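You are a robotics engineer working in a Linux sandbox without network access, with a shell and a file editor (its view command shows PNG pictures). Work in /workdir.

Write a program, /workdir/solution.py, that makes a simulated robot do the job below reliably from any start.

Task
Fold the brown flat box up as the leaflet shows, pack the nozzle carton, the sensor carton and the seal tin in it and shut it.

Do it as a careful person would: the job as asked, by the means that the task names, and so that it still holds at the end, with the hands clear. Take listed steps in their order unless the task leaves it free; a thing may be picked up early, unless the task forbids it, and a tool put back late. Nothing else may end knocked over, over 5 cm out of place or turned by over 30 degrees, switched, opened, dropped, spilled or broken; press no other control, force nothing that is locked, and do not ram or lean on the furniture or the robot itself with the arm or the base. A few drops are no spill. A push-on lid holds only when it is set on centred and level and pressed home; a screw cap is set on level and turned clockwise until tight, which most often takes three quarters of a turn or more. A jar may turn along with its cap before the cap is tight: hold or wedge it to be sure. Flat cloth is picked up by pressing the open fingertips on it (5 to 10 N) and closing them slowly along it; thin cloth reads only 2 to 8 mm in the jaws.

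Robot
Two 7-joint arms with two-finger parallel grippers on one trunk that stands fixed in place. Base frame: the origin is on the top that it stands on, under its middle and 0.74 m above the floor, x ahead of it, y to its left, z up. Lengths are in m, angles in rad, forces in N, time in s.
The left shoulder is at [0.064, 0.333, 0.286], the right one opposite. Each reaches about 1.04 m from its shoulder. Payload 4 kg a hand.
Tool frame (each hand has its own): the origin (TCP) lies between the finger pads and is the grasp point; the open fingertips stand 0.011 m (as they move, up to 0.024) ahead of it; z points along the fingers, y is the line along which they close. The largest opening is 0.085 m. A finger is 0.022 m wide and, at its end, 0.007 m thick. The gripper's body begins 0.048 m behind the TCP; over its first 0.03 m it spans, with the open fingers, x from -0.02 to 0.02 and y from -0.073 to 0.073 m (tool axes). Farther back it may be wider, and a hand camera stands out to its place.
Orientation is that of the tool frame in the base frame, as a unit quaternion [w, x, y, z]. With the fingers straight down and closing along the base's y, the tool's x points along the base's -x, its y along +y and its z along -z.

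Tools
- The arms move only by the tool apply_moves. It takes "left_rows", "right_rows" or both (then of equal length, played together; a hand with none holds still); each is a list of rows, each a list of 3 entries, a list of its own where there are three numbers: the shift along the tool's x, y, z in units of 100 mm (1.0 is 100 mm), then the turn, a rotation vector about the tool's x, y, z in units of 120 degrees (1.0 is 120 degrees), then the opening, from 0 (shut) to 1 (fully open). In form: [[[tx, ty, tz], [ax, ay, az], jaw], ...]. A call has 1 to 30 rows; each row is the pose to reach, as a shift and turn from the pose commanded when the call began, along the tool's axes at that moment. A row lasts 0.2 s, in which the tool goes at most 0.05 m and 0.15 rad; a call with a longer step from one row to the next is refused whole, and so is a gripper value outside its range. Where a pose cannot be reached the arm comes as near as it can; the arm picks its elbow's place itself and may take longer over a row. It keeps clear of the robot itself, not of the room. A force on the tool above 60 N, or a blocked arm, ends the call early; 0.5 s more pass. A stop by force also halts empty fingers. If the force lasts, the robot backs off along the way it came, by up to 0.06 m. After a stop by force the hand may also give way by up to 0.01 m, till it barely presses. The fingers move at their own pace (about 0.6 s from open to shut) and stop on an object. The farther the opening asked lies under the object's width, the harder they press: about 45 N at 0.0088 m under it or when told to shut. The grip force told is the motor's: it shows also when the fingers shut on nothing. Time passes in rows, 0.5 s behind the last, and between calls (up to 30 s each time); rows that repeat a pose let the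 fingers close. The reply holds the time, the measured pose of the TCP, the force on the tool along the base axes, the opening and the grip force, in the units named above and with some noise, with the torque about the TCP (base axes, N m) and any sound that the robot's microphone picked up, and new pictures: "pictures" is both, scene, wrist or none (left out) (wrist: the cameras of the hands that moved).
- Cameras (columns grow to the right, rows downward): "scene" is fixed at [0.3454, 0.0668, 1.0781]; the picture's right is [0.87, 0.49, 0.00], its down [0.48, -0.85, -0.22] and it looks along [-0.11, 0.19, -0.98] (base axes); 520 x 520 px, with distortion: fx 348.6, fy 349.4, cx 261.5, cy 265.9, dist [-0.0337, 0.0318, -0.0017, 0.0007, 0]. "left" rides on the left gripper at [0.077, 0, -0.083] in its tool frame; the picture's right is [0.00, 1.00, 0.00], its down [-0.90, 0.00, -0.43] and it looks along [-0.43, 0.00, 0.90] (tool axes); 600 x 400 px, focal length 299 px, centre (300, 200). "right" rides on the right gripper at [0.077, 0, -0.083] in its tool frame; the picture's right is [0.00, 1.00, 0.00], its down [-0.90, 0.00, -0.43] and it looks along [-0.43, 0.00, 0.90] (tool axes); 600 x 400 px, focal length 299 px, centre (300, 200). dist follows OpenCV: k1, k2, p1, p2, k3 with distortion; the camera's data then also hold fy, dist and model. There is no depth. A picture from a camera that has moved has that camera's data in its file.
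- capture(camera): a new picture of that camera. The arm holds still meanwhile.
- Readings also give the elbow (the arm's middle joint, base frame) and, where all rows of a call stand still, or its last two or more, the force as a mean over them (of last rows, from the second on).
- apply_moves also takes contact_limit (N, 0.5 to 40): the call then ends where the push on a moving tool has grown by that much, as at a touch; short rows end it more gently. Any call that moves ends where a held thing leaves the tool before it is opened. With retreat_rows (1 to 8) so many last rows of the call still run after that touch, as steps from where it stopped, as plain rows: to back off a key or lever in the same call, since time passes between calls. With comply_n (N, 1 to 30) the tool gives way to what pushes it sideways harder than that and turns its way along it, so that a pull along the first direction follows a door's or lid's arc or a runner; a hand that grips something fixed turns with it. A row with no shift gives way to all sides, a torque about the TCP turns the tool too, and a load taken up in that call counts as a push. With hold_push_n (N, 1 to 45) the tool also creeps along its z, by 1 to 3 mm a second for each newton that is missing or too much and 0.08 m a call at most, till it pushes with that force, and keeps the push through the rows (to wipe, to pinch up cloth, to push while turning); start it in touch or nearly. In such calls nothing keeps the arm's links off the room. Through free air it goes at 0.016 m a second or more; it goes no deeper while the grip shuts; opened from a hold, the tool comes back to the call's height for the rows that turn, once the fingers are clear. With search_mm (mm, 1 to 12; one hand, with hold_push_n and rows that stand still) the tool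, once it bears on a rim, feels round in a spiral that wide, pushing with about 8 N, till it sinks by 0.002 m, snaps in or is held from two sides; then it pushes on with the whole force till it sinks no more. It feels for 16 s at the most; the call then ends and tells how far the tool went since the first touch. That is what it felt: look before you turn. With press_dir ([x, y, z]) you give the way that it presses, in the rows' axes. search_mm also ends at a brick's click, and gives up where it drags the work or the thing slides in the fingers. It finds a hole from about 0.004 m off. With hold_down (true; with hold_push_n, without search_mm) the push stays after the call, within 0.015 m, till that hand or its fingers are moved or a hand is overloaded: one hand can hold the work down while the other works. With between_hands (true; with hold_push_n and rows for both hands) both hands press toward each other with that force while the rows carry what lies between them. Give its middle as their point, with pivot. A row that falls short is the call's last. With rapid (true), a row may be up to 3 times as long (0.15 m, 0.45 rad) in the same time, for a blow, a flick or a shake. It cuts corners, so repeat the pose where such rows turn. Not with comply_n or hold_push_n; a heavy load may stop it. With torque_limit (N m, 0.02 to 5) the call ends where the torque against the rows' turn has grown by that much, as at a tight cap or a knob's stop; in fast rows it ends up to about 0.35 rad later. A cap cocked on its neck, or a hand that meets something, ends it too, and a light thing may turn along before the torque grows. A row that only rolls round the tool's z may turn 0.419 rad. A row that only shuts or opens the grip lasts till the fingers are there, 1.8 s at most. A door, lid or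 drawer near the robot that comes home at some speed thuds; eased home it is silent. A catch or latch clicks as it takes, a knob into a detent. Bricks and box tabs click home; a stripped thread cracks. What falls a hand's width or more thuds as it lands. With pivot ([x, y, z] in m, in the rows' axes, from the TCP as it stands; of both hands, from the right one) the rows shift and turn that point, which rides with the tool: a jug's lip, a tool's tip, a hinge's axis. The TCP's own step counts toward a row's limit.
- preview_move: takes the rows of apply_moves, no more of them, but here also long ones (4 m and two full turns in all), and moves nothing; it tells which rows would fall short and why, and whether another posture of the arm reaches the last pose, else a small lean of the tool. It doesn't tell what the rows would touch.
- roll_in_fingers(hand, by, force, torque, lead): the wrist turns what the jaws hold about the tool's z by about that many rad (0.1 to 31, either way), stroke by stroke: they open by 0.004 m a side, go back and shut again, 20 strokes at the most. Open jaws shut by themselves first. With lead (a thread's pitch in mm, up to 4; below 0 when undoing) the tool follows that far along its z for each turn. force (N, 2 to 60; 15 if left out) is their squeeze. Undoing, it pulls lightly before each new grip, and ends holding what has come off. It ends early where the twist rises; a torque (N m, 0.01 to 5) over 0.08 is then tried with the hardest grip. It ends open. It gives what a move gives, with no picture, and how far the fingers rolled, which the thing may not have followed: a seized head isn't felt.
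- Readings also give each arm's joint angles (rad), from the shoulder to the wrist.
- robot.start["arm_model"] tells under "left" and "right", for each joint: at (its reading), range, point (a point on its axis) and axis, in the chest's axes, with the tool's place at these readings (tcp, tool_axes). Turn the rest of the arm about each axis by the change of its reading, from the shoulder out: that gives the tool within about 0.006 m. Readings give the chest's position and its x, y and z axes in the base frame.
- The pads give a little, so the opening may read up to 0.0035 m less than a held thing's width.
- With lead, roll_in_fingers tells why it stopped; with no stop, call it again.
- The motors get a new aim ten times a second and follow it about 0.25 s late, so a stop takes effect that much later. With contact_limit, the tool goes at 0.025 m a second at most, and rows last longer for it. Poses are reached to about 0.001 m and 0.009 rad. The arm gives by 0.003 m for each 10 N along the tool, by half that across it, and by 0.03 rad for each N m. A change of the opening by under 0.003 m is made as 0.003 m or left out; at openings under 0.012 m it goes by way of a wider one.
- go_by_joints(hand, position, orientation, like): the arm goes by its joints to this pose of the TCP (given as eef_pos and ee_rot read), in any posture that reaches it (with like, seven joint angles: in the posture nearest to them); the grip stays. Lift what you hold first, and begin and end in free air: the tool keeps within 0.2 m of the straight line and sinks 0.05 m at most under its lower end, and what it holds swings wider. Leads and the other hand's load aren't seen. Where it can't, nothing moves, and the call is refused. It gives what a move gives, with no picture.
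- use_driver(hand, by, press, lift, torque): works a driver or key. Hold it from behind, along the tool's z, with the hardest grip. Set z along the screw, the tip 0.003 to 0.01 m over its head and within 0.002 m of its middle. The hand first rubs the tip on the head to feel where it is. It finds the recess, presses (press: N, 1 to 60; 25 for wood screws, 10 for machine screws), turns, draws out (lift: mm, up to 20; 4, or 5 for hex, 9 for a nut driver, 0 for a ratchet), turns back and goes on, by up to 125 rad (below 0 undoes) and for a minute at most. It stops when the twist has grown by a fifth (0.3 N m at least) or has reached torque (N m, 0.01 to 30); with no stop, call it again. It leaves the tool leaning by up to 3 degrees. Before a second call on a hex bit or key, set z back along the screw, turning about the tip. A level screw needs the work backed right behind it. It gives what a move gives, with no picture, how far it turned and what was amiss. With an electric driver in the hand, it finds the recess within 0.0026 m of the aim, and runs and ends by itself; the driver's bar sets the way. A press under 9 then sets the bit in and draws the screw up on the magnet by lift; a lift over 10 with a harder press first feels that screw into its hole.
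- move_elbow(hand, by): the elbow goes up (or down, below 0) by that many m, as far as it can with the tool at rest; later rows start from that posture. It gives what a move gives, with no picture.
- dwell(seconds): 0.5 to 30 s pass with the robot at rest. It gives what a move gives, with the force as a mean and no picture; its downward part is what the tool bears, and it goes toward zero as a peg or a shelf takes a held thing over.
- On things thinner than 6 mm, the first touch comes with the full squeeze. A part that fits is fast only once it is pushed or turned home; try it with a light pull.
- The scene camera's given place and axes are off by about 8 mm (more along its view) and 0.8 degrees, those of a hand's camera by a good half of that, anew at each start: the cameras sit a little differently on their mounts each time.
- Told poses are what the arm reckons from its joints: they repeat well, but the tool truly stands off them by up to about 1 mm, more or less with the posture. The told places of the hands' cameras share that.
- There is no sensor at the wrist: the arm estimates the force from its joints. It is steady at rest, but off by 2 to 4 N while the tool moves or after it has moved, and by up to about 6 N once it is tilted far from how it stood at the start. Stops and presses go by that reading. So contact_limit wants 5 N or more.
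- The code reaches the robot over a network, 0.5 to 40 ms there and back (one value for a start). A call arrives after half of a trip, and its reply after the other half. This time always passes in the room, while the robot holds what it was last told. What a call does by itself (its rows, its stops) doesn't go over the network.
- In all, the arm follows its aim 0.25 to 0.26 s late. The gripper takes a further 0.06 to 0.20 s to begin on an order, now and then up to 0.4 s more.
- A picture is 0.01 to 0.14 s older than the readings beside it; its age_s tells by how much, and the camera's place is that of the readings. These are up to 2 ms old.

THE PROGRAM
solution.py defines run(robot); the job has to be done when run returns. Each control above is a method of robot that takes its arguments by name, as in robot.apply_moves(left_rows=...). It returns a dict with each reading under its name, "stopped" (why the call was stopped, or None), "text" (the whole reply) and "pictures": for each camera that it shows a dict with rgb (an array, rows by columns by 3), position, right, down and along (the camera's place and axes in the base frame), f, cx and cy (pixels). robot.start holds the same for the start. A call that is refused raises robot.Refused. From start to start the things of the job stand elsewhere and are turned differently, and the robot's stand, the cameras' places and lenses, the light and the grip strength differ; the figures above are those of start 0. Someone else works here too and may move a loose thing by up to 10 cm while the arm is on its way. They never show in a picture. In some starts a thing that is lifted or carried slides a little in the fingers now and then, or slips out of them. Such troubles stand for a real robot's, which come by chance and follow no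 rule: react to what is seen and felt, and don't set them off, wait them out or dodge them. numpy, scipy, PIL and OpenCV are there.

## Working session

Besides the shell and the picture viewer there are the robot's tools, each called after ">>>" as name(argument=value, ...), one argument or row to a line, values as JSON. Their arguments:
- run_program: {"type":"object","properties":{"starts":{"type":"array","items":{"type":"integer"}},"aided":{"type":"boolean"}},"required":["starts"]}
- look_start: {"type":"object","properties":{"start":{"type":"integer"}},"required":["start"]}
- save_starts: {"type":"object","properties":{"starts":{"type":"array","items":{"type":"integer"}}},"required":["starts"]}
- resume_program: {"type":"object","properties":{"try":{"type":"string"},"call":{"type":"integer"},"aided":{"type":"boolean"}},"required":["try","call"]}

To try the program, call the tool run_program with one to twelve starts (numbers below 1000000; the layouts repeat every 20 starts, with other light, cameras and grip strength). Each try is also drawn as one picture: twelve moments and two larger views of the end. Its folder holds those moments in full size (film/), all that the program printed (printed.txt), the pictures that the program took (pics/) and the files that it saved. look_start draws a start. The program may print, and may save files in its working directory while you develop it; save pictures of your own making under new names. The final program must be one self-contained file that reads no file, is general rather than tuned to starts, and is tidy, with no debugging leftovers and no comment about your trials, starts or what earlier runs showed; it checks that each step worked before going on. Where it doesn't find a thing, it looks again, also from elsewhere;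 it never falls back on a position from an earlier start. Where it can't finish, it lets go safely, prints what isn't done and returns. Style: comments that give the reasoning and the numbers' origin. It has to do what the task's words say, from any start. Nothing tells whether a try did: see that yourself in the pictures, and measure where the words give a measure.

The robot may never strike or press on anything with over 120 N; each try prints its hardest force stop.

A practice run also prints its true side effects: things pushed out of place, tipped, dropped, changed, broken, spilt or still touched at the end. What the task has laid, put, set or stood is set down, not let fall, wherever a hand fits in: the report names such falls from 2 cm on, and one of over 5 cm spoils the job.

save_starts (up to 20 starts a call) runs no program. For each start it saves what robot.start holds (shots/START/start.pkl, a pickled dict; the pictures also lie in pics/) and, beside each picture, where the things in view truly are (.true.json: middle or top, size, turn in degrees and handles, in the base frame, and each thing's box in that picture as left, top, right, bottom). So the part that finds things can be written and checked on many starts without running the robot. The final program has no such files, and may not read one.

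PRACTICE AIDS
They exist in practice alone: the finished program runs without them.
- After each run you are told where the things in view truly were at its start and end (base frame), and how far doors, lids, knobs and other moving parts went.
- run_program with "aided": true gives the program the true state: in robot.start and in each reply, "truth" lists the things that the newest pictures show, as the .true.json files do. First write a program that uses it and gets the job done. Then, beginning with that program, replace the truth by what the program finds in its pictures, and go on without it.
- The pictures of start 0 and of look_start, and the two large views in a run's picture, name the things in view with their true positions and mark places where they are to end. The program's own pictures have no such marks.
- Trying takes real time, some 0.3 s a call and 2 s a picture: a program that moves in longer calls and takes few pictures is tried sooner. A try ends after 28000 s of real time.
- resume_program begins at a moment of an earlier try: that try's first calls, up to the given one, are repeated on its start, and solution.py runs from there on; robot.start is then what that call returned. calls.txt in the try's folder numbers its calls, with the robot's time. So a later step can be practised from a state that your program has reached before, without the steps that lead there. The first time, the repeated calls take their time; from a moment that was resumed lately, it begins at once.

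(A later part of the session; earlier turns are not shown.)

```bash
cd /workdir; cat src/b_sight.py
```

```text
# ---------------------------------------------------------------------------------------------
# Sight. Each camera has its own colour cast, so colours are told against the bench's blue, by
# two ratios that shade leaves alone: "warm" is log(red / blue), "green" is green against both.
# Against the bench, card is 0.94 warm, anything white or grey about 0.5, the tin 0.55 green.
# ---------------------------------------------------------------------------------------------

def sample(image, uv):
    image = image.astype(np.uint8) if image.dtype == bool else image
    flat = np.asarray(uv, np.float32).reshape(-1, 2)
    padded = np.resize(flat, (-(-len(flat) // 1000), 1000, 2))  # remap takes fewer than 32767 rows
    return cv2.remap(image, padded, None, cv2.INTER_LINEAR, borderMode=cv2.BORDER_REPLICATE).ravel()[:len(flat)].reshape(uv.shape[:-1])


class Camera:
    def __init__(self):
        self.mount = np.zeros(6)  # its turn and shift from the told place, in its own axes
        self.blue = np.zeros(2)  # the bench's warm and green


def ring(x, y, z, radius):
    return np.array([x, y, z]) + radius * np.array([heading(a) for a in rad(range(0, 360, 15))])


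ROBOT_PARTS = [np.vstack([ring(0.06, y, 0, 0.05), ring(0.06, y, 0.2, 0.056), ring(0.06, y, 0.33, 0.07)]) for y in (0.33, -0.33)]
ROBOT_PARTS += [np.vstack([ring(0, 0, 0, 0.05), ring(0.02, 0, 0.085, 0.04), ring(-0.06, 0, 0.06, 0.03)]),
                np.vstack([ring(0.02, 0, 0.08, 0.022), ring(-0.06, 0, 0.38, 0.022)])]


BALL = unit([corner for corner in product((-1, 0, 1), repeat=3) if any(corner)]) * 1.1
LEAFLET = np.array([[depth, across, z] for depth, z in ((0, 0), (0.193, 0), (0.138, 0.265)) for across in (-0.215, 0.215)])


class View:
    """A picture of a hand's camera, taken with the fingers open."""

    def __init__(self, picture, camera):
        self.camera = camera
        self.axes = np.column_stack([picture[name] for name in ("right", "down", "along")])
        self.position = np.array(picture["position"])
        self.focal, self.centre = picture["f"], np.array([picture["cx"], picture["cy"]])
        red, green, blue = cv2.split(np.log(cv2.GaussianBlur(picture["rgb"].astype(np.float32), (0, 0), 0.7) + 4))
        self.ratios, self.light = (red - blue, green - (red + blue) / 2), (red + green + blue) / 3
        self.clear = np.zeros(self.light.shape, np.uint8)
        self.clear[3:245, 3:-3] = self.clear[245:385, 200:400] = 1  # the fingers fill the lower corners
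        for part in ROBOT_PARTS:
            self.fill(self.clear, part, 0)

    @property
    def eye(self):
        return self.position + self.axes @ self.camera.mount[3:]

    def project(self, points):
        local = (points - self.eye) @ (self.axes @ rot(self.camera.mount[:3]))
        return self.centre + self.focal * local[..., :2] / np.maximum(local[..., 2:], 0.01)

    def on_level(self, uv, height):
        ray = self.axes @ rot(self.camera.mount[:3]) @ [*(uv - self.centre) / self.focal, 1]
        return self.eye + ray * (height - self.eye[2]) / min(ray[2], -0.01)

    def fill(self, image, points, value):
        """Paints the convex body with these corners."""
        cv2.fillConvexPoly(image, cv2.convexHull(np.round(self.project(points) * 8).astype(np.int32)), value, shift=3)

    def hide(self, balls):
        for *middle, radius in balls[(balls[:, :3] - self.eye) @ self.axes[:, 2] > balls[:, 3] + 0.01]:
            self.fill(self.clear, middle + radius * BALL, 0)

    def shows(self, uv):
        return sample(self.clear, uv) > 0

    @property
    def warm(self):
        return self.ratios[0] - np.float32(self.camera.blue[0])

    @property
    def green(self):
        return self.ratios[1] - np.float32(self.camera.blue[1])

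    @property
    def bench(self):
        return (np.abs(self.warm) < 0.16) & (np.abs(self.green) < 0.1)

    @property
    def card(self):
        return (np.abs(self.warm - 0.92) < 0.22) & (np.abs(self.green - 0.04) < 0.06)


def grid(x_range, y_range, spacing, height=0.0):
    x, y = np.meshgrid(np.arange(*x_range, spacing), np.arange(*y_range, spacing), indexing="ij")
    return np.dstack([x, y, np.full_like(x, height)])


def learn_blue(camera, views):
    """Round the robot's foot the bench is the bluest thing of any size."""
    points = grid((0, 0.2), (-0.4, 0.4), 0.005).reshape(-1, 3)
    pixels = [(view, view.project(points)) for view in views]
    ratios = np.hstack([[sample(image, uv[view.shows(uv)]) for image in view.ratios] for view, uv in pixels if view.shows(uv).any()])
    camera.blue = np.median(ratios[:, np.abs(ratios[0] - np.percentile(ratios[0], 10)) < 0.15], axis=1)


class BenchPlan:
    """What any of the views shows at each spot of the bench's level. What stands up hides some, but adds no blue."""
    SPACING = 0.004

    def __init__(self, views):
        self.points = grid((-0.5, 0.7), (-0.95, 0.95), self.SPACING)
        self.blue, self.card, self.seen = np.zeros((3, *self.points.shape[:2]), bool)
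        for view in views:
            uv = view.project(self.points)
            shown = view.shows(uv)
            self.blue |= shown & (sample(view.bench, uv) > 0)
            self.card |= shown & (sample(view.card, uv) > 0)
            self.seen |= shown
        solid = cv2.morphologyEx(self.blue.astype(np.uint8), cv2.MORPH_OPEN, np.ones((4, 4), np.uint8))
        xs = self.points[solid.sum(axis=1) * self.SPACING > 0.3, 0, 0]
        ys = self.points[0, solid.sum(axis=0) * self.SPACING > 0.15, 1]
        if len(xs) < 50 or len(ys) < 50:
            raise Snag("the bench is not in view")
        # From beyond the bench's edge its blue side, 0.03 deep, shows too.
        eye = max((view.eye for view in views), key=lambda e: e[0])
        self.edges = xs[0], xs[-1] - max(eye[0] - xs[-1], 0) * 0.03 / eye[2], ys[0], ys[-1]
        x, y = self.points[..., 0], self.points[..., 1]
        self.inside = (x > xs[0]) & (x < xs[-1]) & (y > ys[0]) & (y < ys[-1])

    def cells(self, points):
        return ((points - self.points[0, 0]) / self.SPACING)[..., 1::-1]

    def match(self, field, points, weights, yaws):
        """The place at which the field, summed over these weighted points, is greatest, and that sum."""
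        coarse = cv2.blur(field.astype(np.float32), (3, 3))[::3, ::3]
        half = int(np.linalg.norm(points, axis=1).max() / self.SPACING / 3) + 1
        best = -np.inf, None
        for yaw in yaws:
            kernel = np.zeros((2 * half + 1,) * 2, np.float32)
            np.add.at(kernel, tuple(np.round(placed((0, 0, yaw), points)[:, :2].T / self.SPACING / 3).astype(int) + half), weights)
            score = cv2.filter2D(coarse, -1, kernel, borderType=cv2.BORDER_CONSTANT)
            if score.max() > best[0]:
                i, j = np.unravel_index(score.argmax(), score.shape)
                best = score.max(), np.array([*self.points[3 * i, 3 * j, :2], yaw])
        fine = cv2.GaussianBlur(field.astype(np.float32), (0, 0), 1.0)
        steps = np.vstack([np.zeros(3), np.diag([0.008, 0.008, 0.04])])
        fit = minimize(lambda place: -sample(fine, self.cells(placed(place, points))) @ weights, best[1],
                       method="Nelder-Mead", options={"initial_simplex": best[1] + steps, "xatol": 0.0003})
        return fit.x, -fit.fun

    def blank(self):
        points = grid((-0.15, 0.15), (-0.204, 0.34), 0.005).reshape(-1, 3)
        on_card = within_blank(points)
        field = self.inside * ((self.card & ~self.blue) * 1.0 - self.blue)
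        place, score = self.match(field, points, np.where(on_card, 1, -1) / len(points), rad(np.arange(0, 360, 4)))
        if score < 0.5:
            raise Snag("the flat box is not in view")
        return place

    def leaflet(self, box):
        """Its front edge lies on the bench, with bare bench or the blank before it, and the bench never shows behind."""
        points = grid((-0.04, 0.1), (-0.25, 0.25), 0.004).reshape(-1, 3) + [0.002, 0.002, 0]
        covered = (points[:, 0] > 0) & (np.abs(points[:, 1]) < 0.21)
        free = self.blue | within_blank(unplaced(box, self.points))
        field = self.inside * self.seen * np.where(free, -1.0, 1.0)
        weights = np.where(covered, 0.5 / covered.sum(), -0.5 / (~covered).sum())
        weights[covered & (points[:, 0] > 0.03)] *= 0.5
        yaws = rad(np.add.outer([0, 180], np.arange(-36, 37, 4)).ravel())
        place, score = self.match(field, points, weights, yaws)
        return place if score > 0.4 else (2, 0, 0)


def within_blank(points):
    mask = np.zeros((600, 600), np.uint8)  # in mm
    for panel in PANELS.values():
        cv2.fillPoly(mask, [np.round(panel.outline[:, :2] * 1000 + 250).astype(np.int32)], 1)
    return sample(mask, np.clip(points[..., :2] * 1000 + 250, 0, 599)) > 0


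EDGES = {name: along_outline(panel.outline, 0.005) for name, panel in PANELS.items()}


def faces(frames, place, name):
    """The outlines of a panel's two faces, in the base frame."""
    R, t = frames[name]
    return [placed(place, (PANELS[name].outline + Z * side * CARD / 2) @ R.T + t) for side in (1, -1)]


def drawn(view, place, frames):
    """The picture's mask of the card."""
    mask = np.zeros(view.light.shape, np.uint8)
    for name in PANELS:
        view.fill(mask, np.vstack(faces(frames, place, name)), 1)
    return mask


def silhouette(view, place, angles, reach, names=PANELS):
    """Pairs points of the card's outline (box frame) with where card truly meets bench, within reach pixels."""
    frames = panel_frames(angles)
    parts = [(EDGES[name][0] @ R.T + t, EDGES[name][1] @ R.T, np.tile(R[:, 2], (len(EDGES[name][0]), 1)))
             for name, (R, t) in frames.items() if name in names]
    points, along, normal = (np.vstack(part) for part in zip(*parts))

    def shift(way):
        return view.project(placed(place, points + 0.001 * way)) - uv

    uv = view.project(placed(place, points))
    out = unit(shift(along))[:, ::-1] * [1, -1]
    out *= np.sign((out * shift(np.cross(along, normal))).sum(axis=1, keepdims=True))
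    points = points + normal * CARD / 2 * np.sign((out * shift(normal)).sum(axis=1, keepdims=True))
    uv = view.project(placed(place, points))
    mask = drawn(view, place, frames)
    outer = view.shows(uv) & (sample(mask, uv[:, None] + out[:, None] * np.array([[2], [5]])).sum(axis=1) == 0)
    points, uv, out = points[outer], uv[outer], out[outer]
    if not len(points):
        return points, uv, out
    offsets = np.arange(-reach - 2, reach + 2.1, 0.5)
    warm = sample(view.warm, uv[:, None] + out[:, None] * offsets[:, None]) - 0.47
    crossing = (warm[:, 4:-5] > 0) & (warm[:, 5:-4] <= 0) & (warm[:, :-9] > 0.2) & (warm[:, 9:] < -0.27)
    first = np.where(crossing, np.abs(offsets[4:-5]), 99).argmin(axis=1) + 4
    found = crossing.any(axis=1)
    before, after = (warm[np.flatnonzero(found), first[found] + i] for i in (0, 1))
    offset = offsets[first[found]] + 0.5 * before / (before - after)
    return points[found], uv[found] + out[found] * offset[:, None], out[found]


def fit_place(views, place, angles, cameras=(), reaches=(10, 5, 3), names=PANELS):
    """Refines the box's place, and the mounts of these cameras with it. Returns it, with the count of good points."""
    def misses(values):
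        for i, camera in enumerate(cameras):
            camera.mount = values[3 + 6 * i:9 + 6 * i]
        gaps = [((view.project(placed(values[:3], points)) - uv) * out).sum(axis=1) for view, (points, uv, out) in zip(views, pairs)]
        # A mount is off by about 0.008 rad and 0.004 m; the place keeps to the guess where nothing shows.
        return np.concatenate(gaps + [values[3:] / np.tile([0.016] * 3 + [0.008] * 3, len(cameras)), (values[:3] - place) * 5])

    values = np.concatenate([place] + [camera.mount for camera in cameras])
    for reach in reaches:
        pairs = [silhouette(view, values[:3], angles, reach, names) for view in views]
        values = least_squares(misses, values, loss="cauchy", f_scale=reach / 5, x_scale=0.01, diff_step=None).x
    return values[:3], int((np.abs(misses(values)) < 1).sum())


def item_corners(name, spacing=None):
    length, width = ITEMS[name]
    outline = np.array([[1, 1, 0], [-1, 1, 0], [-1, -1, 0], [1, -1, 0]]) * [length, width, 0] / 2
    if name == "seal tin":
        outline = ring(0, 0, 0, width / 2)
    elif spacing:
        outline = along_outline(outline, spacing)[0]
    return np.vstack([outline, outline + Z * ITEM_HEIGHT])


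def item_colours(view):
    """Where each item's own colour shows, and where anything but bench or card does."""
    warm, green, bench = view.warm, view.green, view.bench
    weight = cv2.blur(bench.astype(np.float32), (81, 81))
    bright = (weight > 0.05) & (view.light - cv2.blur(view.light * bench, (81, 81)) / np.maximum(weight, 0.05) > 0.22)
    # Glare can wash the nozzle carton's deep blue out; it is then far brighter than the bench.
    own = {"seal tin": green > 0.25, "sensor carton": (green < -0.1) & (warm > 0.5),
           "nozzle carton": (np.abs(green) < 0.2) & ((warm < -0.22) | (bright & (warm < 0.3)))}
    print_ = cv2.morphologyEx(own["sensor carton"].astype(np.uint8), cv2.MORPH_CLOSE, np.ones((7, 7), np.uint8)) > 0
    return own, print_ | (~view.card & (~bench | bright))


def sightings(view, name, room, near=None):
    """The places at which this view may show the item, each with a score up to 1 for how well its outline fits."""
    own, foreign = item_colours(view)
    others = np.any([own[other] for other in ITEMS if other not in (name, "nozzle carton")], axis=0)
    field = np.where(foreign & ~others, 1, -1).astype(np.float32) * view.clear
    seeds = cv2.morphologyEx(own[name] * view.clear, cv2.MORPH_CLOSE, np.ones((5, 5), np.uint8))
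    _, _, stats, middles = cv2.connectedComponentsWithStats(cv2.morphologyEx(seeds, cv2.MORPH_OPEN, np.ones((3, 3), np.uint8)))
    found = []
    for area, middle in zip(stats[1:, 4], middles[1:]):
        seed = view.on_level(middle, ITEM_HEIGHT / 2)
        if not 1e-4 < area * (np.linalg.norm(seed - view.eye) / view.focal) ** 2 < 8e-3 or room.on_bench(seed) < 0:
            continue
        if near is not None and np.hypot(*(seed - near)[:2]) > 0.15:
            continue
        patch = grid((-0.09, 0.0905), (-0.09, 0.0905), 0.001) + seed
        image = sample(field, view.project(patch))
        slant = (seed - view.eye) / (seed - view.eye)[2]
        best = -1, None
        for yaw in rad(range(0, 1 if name == "seal tin" else 180, 3)):
            corners = placed((0, 0, yaw), item_corners(name))
            corners = corners - slant * (corners[:, 2:] - ITEM_HEIGHT / 2)
            body = np.zeros((121, 121), np.uint8)
            cv2.fillConvexPoly(body, cv2.convexHull(np.round(corners[:, 1::-1] * 8000 + 480).astype(np.int32)), 1, shift=3)
            rim = cv2.dilate(body, np.ones((11, 11), np.uint8)) - body
            score = cv2.matchTemplate(image, (0.6 * body / body.sum() - 0.4 * rim / rim.sum()).astype(np.float32), cv2.TM_CCORR)
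            if score.max() > best[0]:
                i, j = np.unravel_index(score.argmax(), score.shape)
                best = float(score.max()), np.array([*patch[i + 60, j + 60, :2], yaw])
        top = view.project(placed(best[1], grid((-0.025, 0.025), (-0.016, 0.016), 0.002, ITEM_HEIGHT)))
        white = (np.abs(sample(view.warm, top) - 0.5) < 0.15).mean()
        labelled = white > 0.15 and np.ptp(np.percentile(sample(view.light, top), [5, 90])) > 0.15
        if sample(others, top).mean() < 0.05 and (labelled or name != "nozzle carton"):
            found.append(best)
    return found
```

```bash
cd /workdir; sed -n 1,330p src/c_plan.py
```

```text
# ---------------------------------------------------------------------------------------------
# Strokes: what a hand does to the card, in the box's frame. Each comes in many variants (spot,
# roll, lean), since the arm bases, the mast and the leaflet leave room for only some of them.
#
# A crease yields at about 0.1 N m and springs back to about 0.6 of the farthest fold, less
# 4 degrees; it takes a few seconds to settle. So a panel that is to stand is bent to 160.
# ---------------------------------------------------------------------------------------------

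Stroke = namedtuple("Stroke", "ways R cost")  # ways: (TCP, opening, step a row)

PAUSE = (0, 0, 0)  # the hand rests while the crease settles
BITE = 0.009  # the finger is sent this far past a cut edge; the arm gives, and pushes with about 12 N
PRESS = 0.009  # a pressing hand is sent this far under the card's face, for about 20 N
AT_EDGE = 4  # so many ways of a lift lead up to the push on the edge
WALL = 0.0492  # the walls' height, from crease to crease
RIM = WALL + CARD
HOLD_GAP = 0.06  # two fingertips this far apart keep the blank from turning
REACH = 0.2022  # from the back wall's crease to the flap's, with the lid straight


def fingertip_path(crease, outward, track, R):
    """TCP ways that lead the shut fingers' lower leading corner along (out from the crease, height, step)."""
    to_tcp = -tip(0) * R[:, 2] + R[:, 0] * np.sign(R[:, 0] @ outward) * PAD + Z * FINGER * abs(R[2, 1])
    ways = []
    for out, height, step in track:
        ways.append((crease * [1, 1, 0] + outward * out + Z * height + to_tcp if step else ways[-1][0], 0.0, step))
    return ways


def edge_track(length, bite):
    """Down onto the bench beside a cut edge, and against it."""
    return [(length + 0.008, 0.07, 0.045), (length + 0.008, 0.008, 0.016), (length + 0.008, -0.0015, 0.005),
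            (length - bite, -0.0015, 0.0035)]


def lift_track(length):
    """Flat card offers only its cut edge. Friction there carries it up; it falls back to about 25 degrees."""
    track = edge_track(length, BITE)
    for a in rad([6, 12, 18, 25, 32, 40, 48, 56]):
        track.append(((length - BITE) * np.cos(a), (length - BITE / 2) * np.sin(a) - 0.001, 0.0017 if a < 0.35 else 0.0032))
    return track + [(0.8 * length, 0.5 * length, 0.008), (length + 0.006, 0.25 * length, 0.008)]


def face_track(radius, angles):
    """Where the outer face of a panel lies, that far from its crease, at these folds."""
    return [(radius * np.cos(a) + CARD / 2 * np.sin(a), radius * np.sin(a) + CARD / 2 * (1 - np.cos(a)), 0.007)
            for a in rad(angles)]


def pushes(crease, outward, spots, track, cameras=(1, -1), leans=(0, 10, -10, 20, -20)):
    """The narrow side of the fingers leads: it is flat right down to the bench, which their back is not."""
    along = np.abs(np.cross(outward, Z))
    strokes = []
    for spot, camera, lean in product(spots, cameras, leans):
        R = downward(outward * camera, 0, lean)
        strokes.append(Stroke(fingertip_path(crease + along * spot, outward, track, R), R, 0.0003 * abs(lean) + 0.03 * abs(spot)))
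    return strokes


def flap_strokes(name, length, spots, until, flat):
    """Takes a panel's edge well up the finger, bends it to until, and follows it back so that it doesn't flick."""
    over = list(np.linspace(90, until, 8))
    track = (lift_track(length) if flat else [(length + 0.006, 0.07, 0.045)]) + [(length + 0.006, 0.003, 0.012)]
    track += [(length * np.cos(a) + CARD / 2, length * (np.sin(a) - 0.27), 0.007) for a in rad([20, 35, 50, 65, 78])]
    track += face_track(0.73 * length, over) + [PAUSE] + face_track(0.73 * length, over[-2::-2] + [80])
    track += [(track[-1][0] + 0.01, 0.07, 0.015), (track[0][0], 0.07, 0.03)]
    return pushes(PANELS[name].crease, PANELS[name].outward, spots, track)


def front_strokes(side):
    """A push on the far edge would buckle the creases beyond the front wall, so they are lifted by a side edge."""
    strokes = pushes(-Y * 0.170, side * X, [0], edge_track(0.0816, 0.007))
    for ways, _, _ in strokes:
        start, at_edge = ways[0][0], ways[-1][0]
        ways += [(at_edge + 0.092 * np.array([0, 1 - np.cos(a), np.sin(a)]), 0.0, 0.003 + a / 200)
                 for a in rad([4, 10, 18, 26, 34, 42, 50, 58, 48, 38, 30])]
        ways += [(ways[-1][0] + side * X * 0.015, 0.0, 0.008), (start, 0.0, 0.03)]
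    return strokes


def on_face(angles, name, radius):
    """The y and z of a point on a panel's outer face, that far from its crease."""
    R, t = panel_frames(angles)[name]
    return (R @ (PANELS[name].crease + PANELS[name].outward * radius - Z * CARD / 2) + t)[1:]


def jaw_strokes(spots, track, leans=(0, 10, -10, 20, -20)):
    """The fingers close along the box's y; the track gives (middle of the jaws, height of their ends, opening, step)."""
    strokes = []
    for spot, camera, lean in product(spots, (X, -X), leans):
        R = downward(camera, lean)
        ways = [(np.array([spot, y, z + PAD * abs(R[2, 0])]) - tip(gap) * R[:, 2], gap, step) for y, z, gap, step in track]
        strokes.append(Stroke(ways, R, 0.0003 * abs(lean) + 0.03 * abs(spot)))
    return strokes


def roll_strokes(front, top, inner):
    """One finger stands the front wall up and lays the inner wall over the ears; then both pinch it home.

    All creases yield at about the same torque. The front wall's has the longest lever and folds
    first, as long as the finger rises faster than the far edge; then the wall top's, till it lies
    on the ears; then the inner wall's."""
    top, inner = max(top, 7), max(inner, 6)
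    states = [(f, top, inner) for f in np.linspace(front - 12, 90, 9)]
    bends = [b for b in (30, 50, 70, 85, 100, 115, 130, 142, 152) if b > top + inner]
    states += [(90, min(b - max(inner, 12), 97), max(b - 97, inner, 12)) for b in bends]
    track = []
    for state in states:
        slope, angles = sum(state), dict(zip(("front", "top", "inner"), state))
        y, z = on_face(angles, "inner", np.interp(slope, [120, 180, 181], [0.033, 0.042, 0.035]))
        if slope < 90:
            y, z = on_face(angles, "inner", WALL) - [0, 0.016]
        # Past the level it is the pad that pushes, no longer the finger's back; the outer finger closes in.
        pad = y - FINGER * (slope <= 180)
        gap = 0.06 if slope < 185 else pad + 0.083 + np.interp(slope, [190, 240], [0.012, 0.002])
        track.append((pad - gap / 2, z, gap, 0.006))
    (y, z, gap, _), (_, low, _, _) = track[0], track[-1]
    track = [(y - 0.004, 0.115, gap, 0.045), (y - 0.004, z, gap, 0.02)] + track[1:]
    track += [(-0.0845 + gap / 2, low, gap, 0.003) for gap in (0.022, 0.018, 0.014)]
    track += [(-0.0782, low - 0.002, gap, 0.003) for gap in (0.0, 0.0, 0.035)] + [(-0.0782, 0.11, 0.035, 0.02)]
    return jaw_strokes((0, -0.04, 0.04), track)


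def ear_strokes(name, until):
    """The inner finger walks the ear round and crimps it against the side wall, which the outer finger backs."""
    side, outward = SIGN[name[-1]] * X, PANELS[name].outward
    crease = side * 0.0865 + outward * 0.078 + Z * 0.022
    strokes = []
    for camera, lean_x, lean_y in product((Y, -Y), (0, 12, -12, 22, -22), (0, 10, -10, 18, -18)):
        R = downward(camera, lean_x, lean_y)
        across = R[:, 1] * np.sign(R[:, 1] @ side)
        # The corners of a pad, at the finger's end and level with the wall's upper edge.
        pad = np.array([x * R[:, 0] - up * R[:, 2] for x, up in product((-PAD, PAD), (0, 0.027))])
        finger = np.vstack([pad, pad - across * FINGER])
        round_ = []
        for a in rad(np.linspace(until, -55, 19)):  # folding the side wall over has bent the ear outward
            ear, face = outward * np.cos(a) - side * np.sin(a), side * np.cos(a) + outward * np.sin(a)
            inner = 0.039 * ear + (CARD / 2 - (finger @ face).min()) * face
            slack = np.interp(a, rad([100, 140]), [0.009, 0])  # the outer finger has to pass the wall's end first
            gap = max(0.014, (CARD / 2 + slack - inner @ side - (pad @ side).min()) / (across @ side))
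            round_.append((crease + inner + across * gap / 2 - tip(gap) * R[:, 2], gap, 0.009))
        (first, gap, _), (crimp, narrow, _), (last, wide, _) = round_[-1], round_[0], round_[7]
        above = Z * 0.06
        ways = [(first + above, gap, 0.04), (first, gap, 0.012), *round_[-2::-1], (crimp, narrow, 0), *round_[1:8],
                (last + above, wide, 0.015), (first + above, gap, 0.03)]
        strokes.append(Stroke(ways, R, 0.0002 * abs(lean_x) + 0.0003 * abs(lean_y)))
    return strokes


def back_strokes():
    """Pushed while it lies flat, the lid would fold instead of the back wall. Drawn up by the flap, it stays straight."""
    def arc(angles, gap, step):
        return [(0.0815 + (REACH + 0.002) * np.cos(a), 0.018 + (REACH + 0.002) * np.sin(a), gap, step) for a in rad(angles)]

    track = [(0.0835 + REACH, 0.08, 0.06, 0.045)] + arc([0], 0.06, 0.015) + arc([0, 0, *range(5, 66, 10)], 0.0, 0.011)
    track += arc([65], 0.0, 0) + arc([55, 43, 31], 0.0, 0.014) + arc([31], 0.04, 0.014)
    return jaw_strokes((0, -0.03, 0.03), track + [(track[-1][0], 0.17, 0.04, 0.02)], (0, 12, -12, 22, -22, 30, -30))


def lid_track(angles, step):
    """On the lid's outer face, drawing back from its edge as it comes down, to leave room for the other hand."""
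    return [(*on_face({"back": 90, "lid": a}, "lid", np.interp(a, [12, 55], [0.125, 0.08])), step) for a in angles]


# The far edge rests 0.024 up the finger while the back wall rises. At 50 degrees the lid no longer
# shoves the box; at 68 the flap swings free over the wall top; at 83 it is well inside.
SWEEP = [(0.30, 0.14, 0.045), (0.30, 0.036, 0.03)]
SWEEP += [(0.0815 + REACH * np.cos(a), REACH * np.sin(a) - 0.024, 0.011) for a in rad(range(20, 91, 10))]
LID_STAGES = [SWEEP + lid_track([12, 22, 32, 41, 50], 0.008), lid_track([60, 68], 0.005), lid_track([75, 83], 0.003),
              lid_track([87, 91], 0.003), [(0.0, 0.12, 0.012)]]
TUCK_LEAN = 22  # the other hand leans out this far, clear of the flap's edge
ON_WALL = (-0.077, RIM + 0.006 * np.tan(rad(TUCK_LEAN)))  # its fingers' end rests on the wall's outer edge


def tuck_track():
    """The side of the fingers folds the flap in by its edge, which stays 0.009 up them."""
    edges = [on_face({"back": 90, "lid": 67, "flap": f}, "flap", 0.0406) for f in (50, 60, 70, 80, 90, 98, 103)]
    return [(y + 0.009 * np.tan(rad(TUCK_LEAN)), max(z - 0.009, 0.0595), 0.004) for y, z in edges]


def wall_holds():
    """Shut fingers pressed on the wall top from outside."""
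    y, z = ON_WALL
    track = [(-y, z + 0.06, 0.045), (-y, z + 0.005, 0.015), (-y, z - PRESS, 0.004)]
    strokes = []
    for spot, lean in product((0, -0.035, 0.035), (0, 12, -12, 22, -22)):
        R = downward(-Y, TUCK_LEAN, lean)
        strokes.append(Stroke(fingertip_path(X * spot, -Y, track, R), R, 0.0002 * abs(lean) + 0.05 * abs(spot)))
    return strokes


def holds(x_range, y_range, obstacles, rows=4):
    """Both fingertips pressed on the card within these bounds, clear of the card that stands or will rise."""
    tree, balls = cKDTree(obstacles), tool_balls(HOLD_GAP)
    strokes = []
    for roll, lean in product(rad(np.arange(0, 360, 45)), (0, 12, -12, 24, -24)):
        R = downward(heading(roll), lean)
        spread = np.abs(R[:2, 1]) * (HOLD_GAP + FINGER) / 2
        for x, y in product(np.linspace(x_range[0] + spread[0], x_range[1] - spread[0], 4),
                            np.linspace(y_range[0] + spread[1], y_range[1] - spread[1], rows)):
            p = np.array([x, y, CARD + PAD * abs(R[2, 0])]) - tip(HOLD_GAP) * R[:, 2]
            column = np.vstack([p + Z * up + balls[:, :3] @ R.T for up in (0, 0.02, 0.04)])
            if (tree.query(column)[0] - np.tile(balls[:, 3], 3)).min() > 0.005:
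                ways = [(p + Z * 0.06, HOLD_GAP, 0.045), (p + Z * 0.005, HOLD_GAP, 0.015), (p - Z * PRESS, HOLD_GAP, 0.004)]
                strokes.append(Stroke(ways, R, 0.0002 * abs(lean)))
    return strokes


def swept(angles, name, folds):
    """The card that stands, and the room that one panel passes through."""
    return raised(np.vstack([card_points({**angles, name: fold}) for fold in folds]))


# ---------------------------------------------------------------------------------------------
# Choosing among the variants. A margin is the least room left, in m.
# ---------------------------------------------------------------------------------------------

ROOMY = 0.02  # more room than this counts for nothing


class Room:
    """What stands on the bench besides the box."""

    def __init__(self):
        self.leaflet = (2, 0, 0)  # middle of its front edge, and the way in which it leans back; far off till seen
        self.bench = None  # x from, x to, y from, y to
        self.items = {}  # name: place

    def on_bench(self, points):
        """How far the points lie inside the bench's edges."""
        x0, x1, y0, y1 = self.bench
        return np.minimum(points[..., :2] - [x0, y0], [x1, y1] - points[..., :2]).min(axis=-1)

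    @staticmethod
    def robot_distance(points):
        """To the arm bases and the mast, which leans back by 1 in 4; all are about 0.1 across."""
        x, y, z = np.moveaxis(points, -1, 0)
        bases = np.maximum(np.hypot(x - 0.06, np.abs(y) - 0.33), z - 0.3)
        return np.minimum(bases, np.hypot(x + 0.25 * z, y)) - 0.05

    def leaflet_distance(self, points):
        """It is 0.42 wide, 0.193 deep and 0.265 tall, and its face slopes back by 0.52 in 1."""
        depth, across, z = np.moveaxis(unplaced(self.leaflet, points), -1, 0)
        return np.maximum.reduce([np.abs(across) - 0.21, (0.52 * z - depth) / 1.127, z - 0.265, depth - 0.193])

    def item_distance(self, points, name):
        local = np.abs(unplaced(self.items[name], points)) - [*np.array(ITEMS[name]) / 2, ITEM_HEIGHT]
        return local.max(axis=-1)

    def hand_distance(self, points, items=()):
        # The robot's own guard keeps 0.008 more. The pegboard stands beyond the limits in x, before or behind.
        x = points[..., 0]
        return np.minimum.reduce([self.robot_distance(points) - 0.008, self.leaflet_distance(points), 0.56 - x, x + 0.27]
                                 + [self.item_distance(points, name) for name in items])

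    def card_margin(self, points, place, items=()):
        """Flat card slips under the rims of the arm bases and the mast; standing card does not."""
        points = placed(place, points)
        margins = [self.robot_distance(raised(points)).min(initial=1), self.leaflet_distance(points).min(),
                   self.on_bench(placed(place, PANELS["base"].outline)).min() + OVERHANG]
        return min(margins + [self.item_distance(points, name).min() for name in items])


OVERHANG = 0.03  # the base may stand out over the bench's edge by a sixth of its width


class Variants:
    """The variants of a stroke, with the room that each takes up on its way, and down and up from travel height."""

    def __init__(self, strokes):
        self.strokes = strokes
        self.cost = np.array([s.cost for s in strokes])
        self.camera = np.array([s.R[:, 0] for s in strokes])
        self.spot = np.array([s.ways[len(s.ways) // 2][0] for s in strokes])
        telling = self._telling(strokes[0].ways)
        balls, wrists = [], []
        for ways, R, _ in strokes:
            poses = [ways[i][:2] for i in telling]
            ends = [ways[0]] + [ways[-1]] * (len(ways) > 3)
            poses += [(np.array([p[0], p[1], z]), gap) for p, gap, _ in ends for z in (0.16, 0.24, HIGH)]
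            balls.append(np.vstack([hand_balls(p, R, gap) for p, gap in poses]))
            wrists.append([p - WRIST * R[:, 2] for p, _ in poses])
        self.balls, self.wrists = np.array(balls), np.array(wrists)

    @staticmethod
    def _telling(ways):
        chosen = [0]
        for i, (p, _, _) in enumerate(ways):
            if min(np.linalg.norm(p - ways[j][0]) for j in chosen) > 0.025:
                chosen.append(i)
        lowest = int(np.argmin([p[2] for p, _, _ in ways]))
        return sorted({*chosen, lowest})

    def margins(self, hand, place, room, items=(), card=None):
        reach = reach_margin(hand, placed(place, self.wrists), (self.camera @ rot(Z * place[2]).T)[:, None])
        margin = np.minimum(reach.min(axis=1), ROOMY)
        able = margin > 0
        balls = self.balls[able]
        points = placed(place, balls[..., :3])
        clear = room.hand_distance(points, items)
        if card is not None:
            clear = np.minimum(clear, card.query(points)[0] + 0.005)  # the fingers are flatter than their balls
        margin[able] = np.minimum(margin[able], (clear - balls[..., 3]).min(axis=1, initial=1))
        return margin


def reach_margin(hand, wrist, camera):
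    """The elbow folds till the wrist is 0.245 from the shoulder; the last joint ends with the camera toward it.

    The arm would meet the mast 100 degrees in from straight ahead; there is no such limit on the outer side."""
    arm = wrist - SHOULDER[hand]
    facing = (unit(arm[..., :2]) * unit(camera[..., :2])).sum(axis=-1)
    inward = -arm[..., 1] * np.sign(SHOULDER[hand][1])
    off_mast = np.maximum(arm[..., 0] + 0.19 * inward + 0.01, 0.12 - inward)
    return np.minimum.reduce([(np.hypot(arm[..., 0], arm[..., 1]) - 0.24) / 2, (0.72 - np.linalg.norm(arm, axis=-1)) / 2,
                              (facing + 0.9) / 10, off_mast / 3])


def to_segment(points, start, ends):
    """Distances on the bench plan from points (j, n, 2) to the segments from start to ends (k, 2), least over n."""
    way = ends - start
    offset = points - start
    along = np.clip(offset @ way.T / (way ** 2).sum(-1), 0, 1)
    return np.linalg.norm(offset[:, :, None] - along[..., None] * way, axis=-1).min(axis=1)


Plan = namedtuple("Plan", "score hand stroke hold fold choice", defaults=[None] * 5)
NO_PLAN = Plan(-1)
```

```bash
cd /workdir; sed -n 330,620p src/c_plan.py
```

```text
NO_PLAN = Plan(-1)


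def best_of(plans):
    return max(plans, key=lambda plan: plan.score, default=NO_PLAN)


def plan_alone(variants, places, room, items=(), hands=HANDS):
    """The best hand and variant for a stroke that has to fit at all these places."""
    best = NO_PLAN
    for hand in hands:
        margin = np.min([variants.margins(hand, place, room, items) for place in places], axis=0)
        score = np.where(margin > 0.002, margin - variants.cost, -1)
        if score.max() > best.score:
            best = Plan(score.max(), hand, variants.strokes[score.argmax()])
    return best


class Fold:
    """A stroke of one hand while the other holds the box down. A lift gives the outward side of the edge it pushes."""

    def __init__(self, strokes, holding, card, edge=None, lever_limit=0.04):
        self.work, self.hold, self.card, self.edge = Variants(strokes), Variants(holding), card, edge
        still = self.hold.balls[:, :len(tool_balls(0)) * 2]
        self.apart = np.array([self._apart(balls, still) for balls in self.work.balls])
        self.cost = self.work.cost[:, None] + self.hold.cost
        self.pressed = np.array([[p + R @ [0, side * gap / 2, tip(gap)] for side in (1, -1)]
                                 for (*_, (p, gap, _)), R, _ in holding])
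        if edge is not None:
            self.feet = np.array([s.ways[AT_EDGE - 2][0] + tip(0) * s.R[:, 2] for s in strokes])
            # A push that passes the holding fingers far off would turn the blank under them.
            lever = np.abs((self.feet[:, None] - self.pressed.mean(axis=1)) @ np.cross(edge, Z))
            self.cost = self.cost + 0.05 * lever + np.maximum(lever - lever_limit, 0)

    @staticmethod
    def _apart(moving, still):
        moving = moving[moving[:, 3] > 0.015]
        still = still[:, still[0, :, 3] > 0.015]
        square = (still[..., :3] ** 2).sum(-1)[..., None] + (moving[:, :3] ** 2).sum(-1) - 2 * still[..., :3] @ moving[:, :3].T
        return (np.sqrt(np.maximum(square, 0)) - still[..., 3:] - moving[:, 3]).min(axis=(1, 2))

    def plan(self, place, room, items=()):
        best = NO_PLAN
        if room.card_margin(self.card, place, items) < 0.002:
            return best
        for hand in HANDS:
            other = OTHER[hand]
            work = self.work.margins(hand, place, room, items)
            if self.edge is not None:
                # The fingertip presses on the bench. Just off the bench it would catch on that edge, not the card's.
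                inside = room.on_bench(placed(place, self.feet))
                work[(inside < -0.004) & (inside > -0.036)] = -1
            j = np.flatnonzero(work > 0)
            if not len(j):
                continue
            hold = self.hold.margins(other, place, room, items)
            k = np.flatnonzero((hold > 0) & (room.on_bench(placed(place, self.pressed)).min(axis=1) > 0.004))
            if not len(k):
                continue
            # The forearms run from the wrists toward their bases, and may neither cross nor pass the other wrist.
            moving = placed(place, self.work.wrists[j])[..., :2]
            still = placed(place, self.hold.wrists[k, 0])[:, :2]
            forearms = np.minimum(to_segment(moving, SHOULDER[other][:2], still),
                                  to_segment(still[:, None], SHOULDER[hand][:2], moving[:, 0]).T) - 0.115
            uncrossed = (np.sign(SHOULDER[hand][1]) * (moving[:, :1, 1] - still[:, 1]) + 0.05) / 5
            margin = np.minimum.reduce([self.apart[np.ix_(j, k)], forearms, uncrossed, np.minimum(work[j, None], hold[k])])
            score = np.where(margin > 0, margin - self.cost[np.ix_(j, k)], -1)
            a, b = np.unravel_index(np.argmax(score), score.shape)
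            if score[a, b] > best.score:
                best = Plan(score[a, b], hand, self.work.strokes[j[a]], self.hold.strokes[k[b]], self, (j[a], k[b]))
        return best

    def distrust(self, plan):
        """A stroke that has failed is next tried in another variant, if there is one."""
        self.cost[plan.choice[0]] += 0.006
        self.cost[:, plan.choice[1]] += 0.006


BASE = (-0.072, 0.072), (-0.066, 0.066)  # where fingertips are well on the base
LID = (-0.068, 0.068), (0.145, 0.27)
SIDES = ("side+", "side-")
EARS = ("front ear+", "front ear-", "back ear+", "back ear-")
FRONT_EDGES = ("front+", "front-")
WINGS = ("wing+", "wing-")
WALLS_UP = dict.fromkeys(SIDES, 86)
EARS_IN = {**WALLS_UP, **dict.fromkeys(EARS, 85)}
TRAY = {**EARS_IN, **dict.fromkeys(SIDES + ("front", "top", "inner"), 90)}
READY = {**TRAY, **dict.fromkeys(WINGS, 93), "flap": 60}


@lru_cache(None)
def fold_for(name, flat=True):
    """The fold that brings this panel up, whichever of its fellows stand already."""
    outward = PANELS[name].outward if name in PANELS else None
    edge = outward if flat else None
    if name in SIDES:
        strokes = flap_strokes(name, WALL, (0, -0.03, 0.03, -0.06, 0.06), 162, flat)
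        holding = holds(*BASE, swept(WALLS_UP, name, range(15, 165, 15)))
        return Fold(strokes, holding, swept({}, name, range(15, 165, 15)), edge)
    if name in EARS:
        holding = holds(BASE[0], sorted(outward[1] * np.array([0.06, -0.18])), swept(EARS_IN, name, range(0, 180, 15)), 6)
        return Fold(ear_strokes(name, 165), holding, swept(WALLS_UP, name, (-30, 0, 30, 60)))
    if name in FRONT_EDGES:
        card = swept(EARS_IN, "front", range(15, 75, 10))
        return Fold(front_strokes(SIGN[name[-1]]), holds(*BASE, card, 5), card, SIGN[name[-1]] * X, 0.125)
    if name == "back":
        return Fold(back_strokes(), wall_holds(), swept(READY, "back", range(0, 70, 8)))
    if name == "lid":
        strokes = pushes(np.zeros(3), Y, (0, -0.035, 0.035), sum(LID_STAGES, []), [1], (0, 12, -12, 22, -22, 30, -30))
        return Fold(strokes, wall_holds(), swept(READY, "back", range(20, 95, 8)))
    if name == "flap":
        # The flap must stay springy: its push on the front wall is all that keeps the lid shut.
        strokes = flap_strokes(name, 0.0406, (0, -0.025, 0.025, -0.05, 0.05), 118, flat)
    else:
        strokes = flap_strokes(name, 0.0413, (0.014, -0.012, 0.04), 164, flat)
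    holding = holds(*LID, swept(READY, name, range(15, 180, 15)))
    return Fold(strokes, holding, swept(TRAY, name, range(15, 105, 15)), edge)


@lru_cache(None)
def roll_for(front, top, inner):
    card = np.vstack([swept(EARS_IN, "front", range(30, 105, 15)), swept({**EARS_IN, "front": 90}, "top", range(30, 180, 30))])
    return Fold(roll_strokes(front, top, inner), holds(BASE[0], (0, 0.115), card, 5), card)


@lru_cache(None)
def seats():
    """Shut fingers pressed on the wall top, to click its tabs into the base."""
    track = [(-0.0775, RIM + 0.06, 0.0, 0.045), (-0.0775, RIM + 0.006, 0.0, 0.015), (-0.0775, RIM - 0.005, 0.0, 0.003)]
    return Variants(jaw_strokes((0, -0.03, 0.03), track))


@lru_cache(None)
def drags():
    """The flat blank has nothing to grip. It follows fingertips pressed on it with about 9 N, by 0.6 of their way."""
    strokes = holds((-0.05, 0.05), (-0.045, 0.045), Z[None] * 9, 3)
    return Variants([Stroke(ways[:2] + [(ways[2][0] + Z * (PRESS - 0.004), HOLD_GAP, 0.004)], R, cost) for ways, R, cost in strokes])


@lru_cache(None)
def pinches(name):
    """Grips on a standing side wall, by which the box is slid."""
    strokes = []
    for spot, side, lean in product((0, -0.04, 0.04), (1, -1), (0, 15, -15, 30, -30)):
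        R = downward(Y * side, lean)
        p = np.array([SIGN[name[-1]] * 0.0865, spot, 0.026 + PAD * abs(R[2, 0])]) - tip(0) * R[:, 2]
        strokes.append(Stroke([(p + Z * 0.06, 0.04, 0.045), (p, 0.04, 0.012)], R, 0.0002 * abs(lean) + 0.05 * abs(spot)))
    return Variants(strokes)


def between(a, b, fraction):
    return np.array(a) + fraction * np.array([b[0] - a[0], b[1] - a[1], wrap(b[2] - a[2])])


def standing(angles):
    return [side for side in SIDES if angles[side] > 60]


class Slides:
    """The places to which the box can be slid from start, on a lattice, and the shortest ways there."""
    SCALE = np.array([1, 1, 0.2])  # a turn moves the blank's far parts by about 0.2 m a radian

    def __init__(self, angles, start, room):
        self.square = np.round(start[2] / np.pi) * np.pi
        points, sides = card_points(angles), standing(angles)
        yaws = self.square + rad(np.arange(-56, 57, 7)) if sides else [start[2]]
        lattice = product(np.arange(0.02, 0.31, 0.015), np.arange(-0.3, 0.31, 0.025), yaws)
        places = np.array([start, *lattice])
        # The blank's middle of mass stays well on the bench.
        margin = np.array([min(room.card_margin(points, place), room.on_bench(placed(place, points.mean(axis=0))) - 0.035)
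                           for place in places])
        # The box may begin in a tight spot; it may then stay as tight while it leaves.
        near = np.linalg.norm((places - start) * self.SCALE, axis=1) < 0.06
        able = margin > np.where(near, min(margin[0] - 0.001, 0.005), 0.005)
        self.places, self.margin = places[able], margin[able]
        self.in_way = [{name for name in room.items if room.item_distance(placed(place, points), name).min() < 0.006}
                       for place in self.places]
        self.in_way[0] = set()
        options = list(product(HANDS, [pinches(side) for side in sides] or [drags()]))
        self.strokes = [(hand, stroke) for hand, variants in options for stroke in variants.strokes]
        self.cost = np.concatenate([variants.cost for _, variants in options])
        self.grips = np.array([np.concatenate([variants.margins(hand, place, room) for hand, variants in options])
                               for place in self.places])
        i, j = cKDTree(self.places * self.SCALE).query_pairs(0.04, output_type="ndarray").T
        held = ((self.grips[i] > 0.002) & (self.grips[j] > 0.002)).any(axis=1)
        i, j = i[held], j[held]
        toll = 1 + 100 * np.maximum(0.015 - self.margin, 0) + 3 * np.array([len(names) for names in self.in_way])
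        length = np.linalg.norm((self.places[i] - self.places[j]) * self.SCALE, axis=1) * (toll[i] + toll[j]) / 2
        graph = coo_matrix((length + 1e-6, (i, j)), shape=(len(toll),) * 2)
        self.length, self.previous = dijkstra(graph, directed=False, indices=0, return_predecessors=True)

    def way(self, end):
        way = [end]
        while way[0]:
            way.insert(0, self.previous[way[0]])
        return way

    def plan(self, way, longest):
        """The grip that takes the box farthest along the way, and the places that it passes."""
        margins = np.minimum.accumulate(self.grips[way])
        gone = np.linalg.norm((self.places[way] - self.places[0]) * self.SCALE, axis=1)
        count = np.sum((margins.max(axis=1) > 0.002) & (np.maximum.accumulate(gone) < longest))
        score = np.where(margins[count - 1] > 0.002, margins[count - 1] - self.cost, -1)
        return Plan(score.max(), *self.strokes[score.argmax()]), self.places[way[:count]]


# Where the items go, in the box's frame: a finger's room apart, clear of the wings, which come down
# along the side walls, and of the flap, which swings in behind the front wall.
SLOTS = {"nozzle carton": (-0.031, -0.009), "sensor carton": (-0.014, 0.047), "seal tin": (0.043, -0.010)}
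GRIP_LEANS = (0, 8, -8, 17, -17, 30, -30, 43, -43, 55, -55)  # the steep ones reach in under the own shoulder


@lru_cache(None)
def grips(name, slack, floor):
    """The jaws round an item's width, open by slack more, with their ends just over the floor that it lies on."""
    width = ITEMS[name][1]
    strokes = []
    for roll, lean in product(range(0, 360, 30 if name == "seal tin" else 180), GRIP_LEANS):
        R = downward(heading(rad(roll)), lean)
        p = Z * (floor + 0.004 + PAD * abs(R[2, 0])) - tip(width) * R[:, 2]
        ways = [(p + Z * 0.08, width + slack, 0.045), (p + Z * 0.03, width + slack, 0.02), (p, width + slack, 0.008)]
        strokes.append(Stroke(ways, R, 0.0002 * abs(lean)))
    return Variants(strokes)


Carry = namedtuple("Carry", "score hand take put target")


def plan_carry(name, target, room, box, angles, contents=(), hands=HANDS):
    """The hand and the grips to take an item and to set it down at target; the lean has to be the same in both."""
    tops = [placed(place, item_corners(other, 0.01)) for other, place in contents if other != name]
    card = cKDTree(placed(box, np.vstack([raised(card_points(angles)), Z * 9] + tops)))
    others = [other for other in room.items if other != name]
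    ends = [(grips(name, slack, floor_at(box, angles, place)), place) for slack, place in ((0.02, room.items[name]), (0.008, target))]
    best = Carry(-1, None, None, None, None)
    for hand in hands:
        scores = []
        for variants, place in ends:
            margin = variants.margins(hand, place, room, others, card)
            scores.append(np.where(margin > 0, margin - variants.cost, -1).reshape(-1, len(GRIP_LEANS)))
        worse = np.minimum(*(score.max(axis=0) for score in scores))
        lean = worse.argmax()
        if worse[lean] > best.score:
            take, put = (variants.strokes[score[:, lean].argmax() * len(GRIP_LEANS) + lean] for (variants, _), score in zip(ends, scores))
            best = Carry(worse[lean], hand, take, put, np.array(target))
    return best


def floor_at(box, angles, place):
    x, y, _ = unplaced(box, [place[0], place[1], 0])
    return CARD if abs(x) < 0.0865 and -0.0815 < y < (0.28 if angles.get("back", 0) < 10 else 0.0815) else 0.0


LENS = np.array([0.077, 0, -0.083])
LENS_AXES = np.array([[0, 1, 0], [-0.9, 0, -0.43], [-0.43, 0, 0.9]])  # right, down and along, in the tool's axes


def plan_view(hand, points, room, rolls=(0, 40, -40, 80, -80), apart_from=None):
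    """A score and a pose at travel height from which the hand's camera shows the most of these points, the most squarely."""
    middle = (points.min(axis=0) + points.max(axis=0)) / 2
    points = points[::len(points) // 60 + 1]
    out = middle - SHOULDER[hand]
    bearing = np.clip(np.arctan2(out[1], out[0]), -0.6, 0.6)
    p = (grid((-0.16, 0.17), (-0.16, 0.17), 0.04, HIGH) + middle * [1, 1, 0]).reshape(-1, 3)
    best = -np.inf, None, None
    for roll, lean in product(rolls, (0, 15, -12)):
        R = downward(heading(bearing + rad(roll)), lean)
        eye, wrist = p + R @ LENS, p - WRIST * R[:, 2]
        rays = points - eye[:, None]
        right, down, along = np.moveaxis(rays @ R @ LENS_AXES.T, -1, 0)
        shown = (np.abs(right) < 0.95 * along) & (down > -0.63 * along) & (down < 0.13 * along)
        shown &= room.robot_distance(points - rays * np.linspace(0.1, 0.8, 5)[:, None, None, None]).min(axis=0) > 0
        score = shown.mean(axis=1) - 0.6 * np.linalg.norm((eye - middle)[:, :2], axis=1) - 0.0004 * abs(roll)
        if apart_from is not None:
            score += 1.5 * np.minimum(np.linalg.norm(eye - apart_from, axis=1), 0.15)
        balls = tool_balls(OPEN)
        clear = (room.hand_distance(p[:, None] + balls[:, :3] @ R.T) - balls[:, 3]).min(axis=1)
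        reach = reach_margin(hand, wrist, R[:, 0])
        off_other = np.linalg.norm((wrist - SHOULDER[OTHER[hand]])[:, :2], axis=1) > 0.22
        score[(clear < 0.015) | (reach < -0.01) | ~off_other | (np.linalg.norm(wrist - SHOULDER[hand], axis=1) > 0.7)] = -np.inf
        if score.max() > best[0]:
            best = score.max(), p[score.argmax()], R
    return best
```

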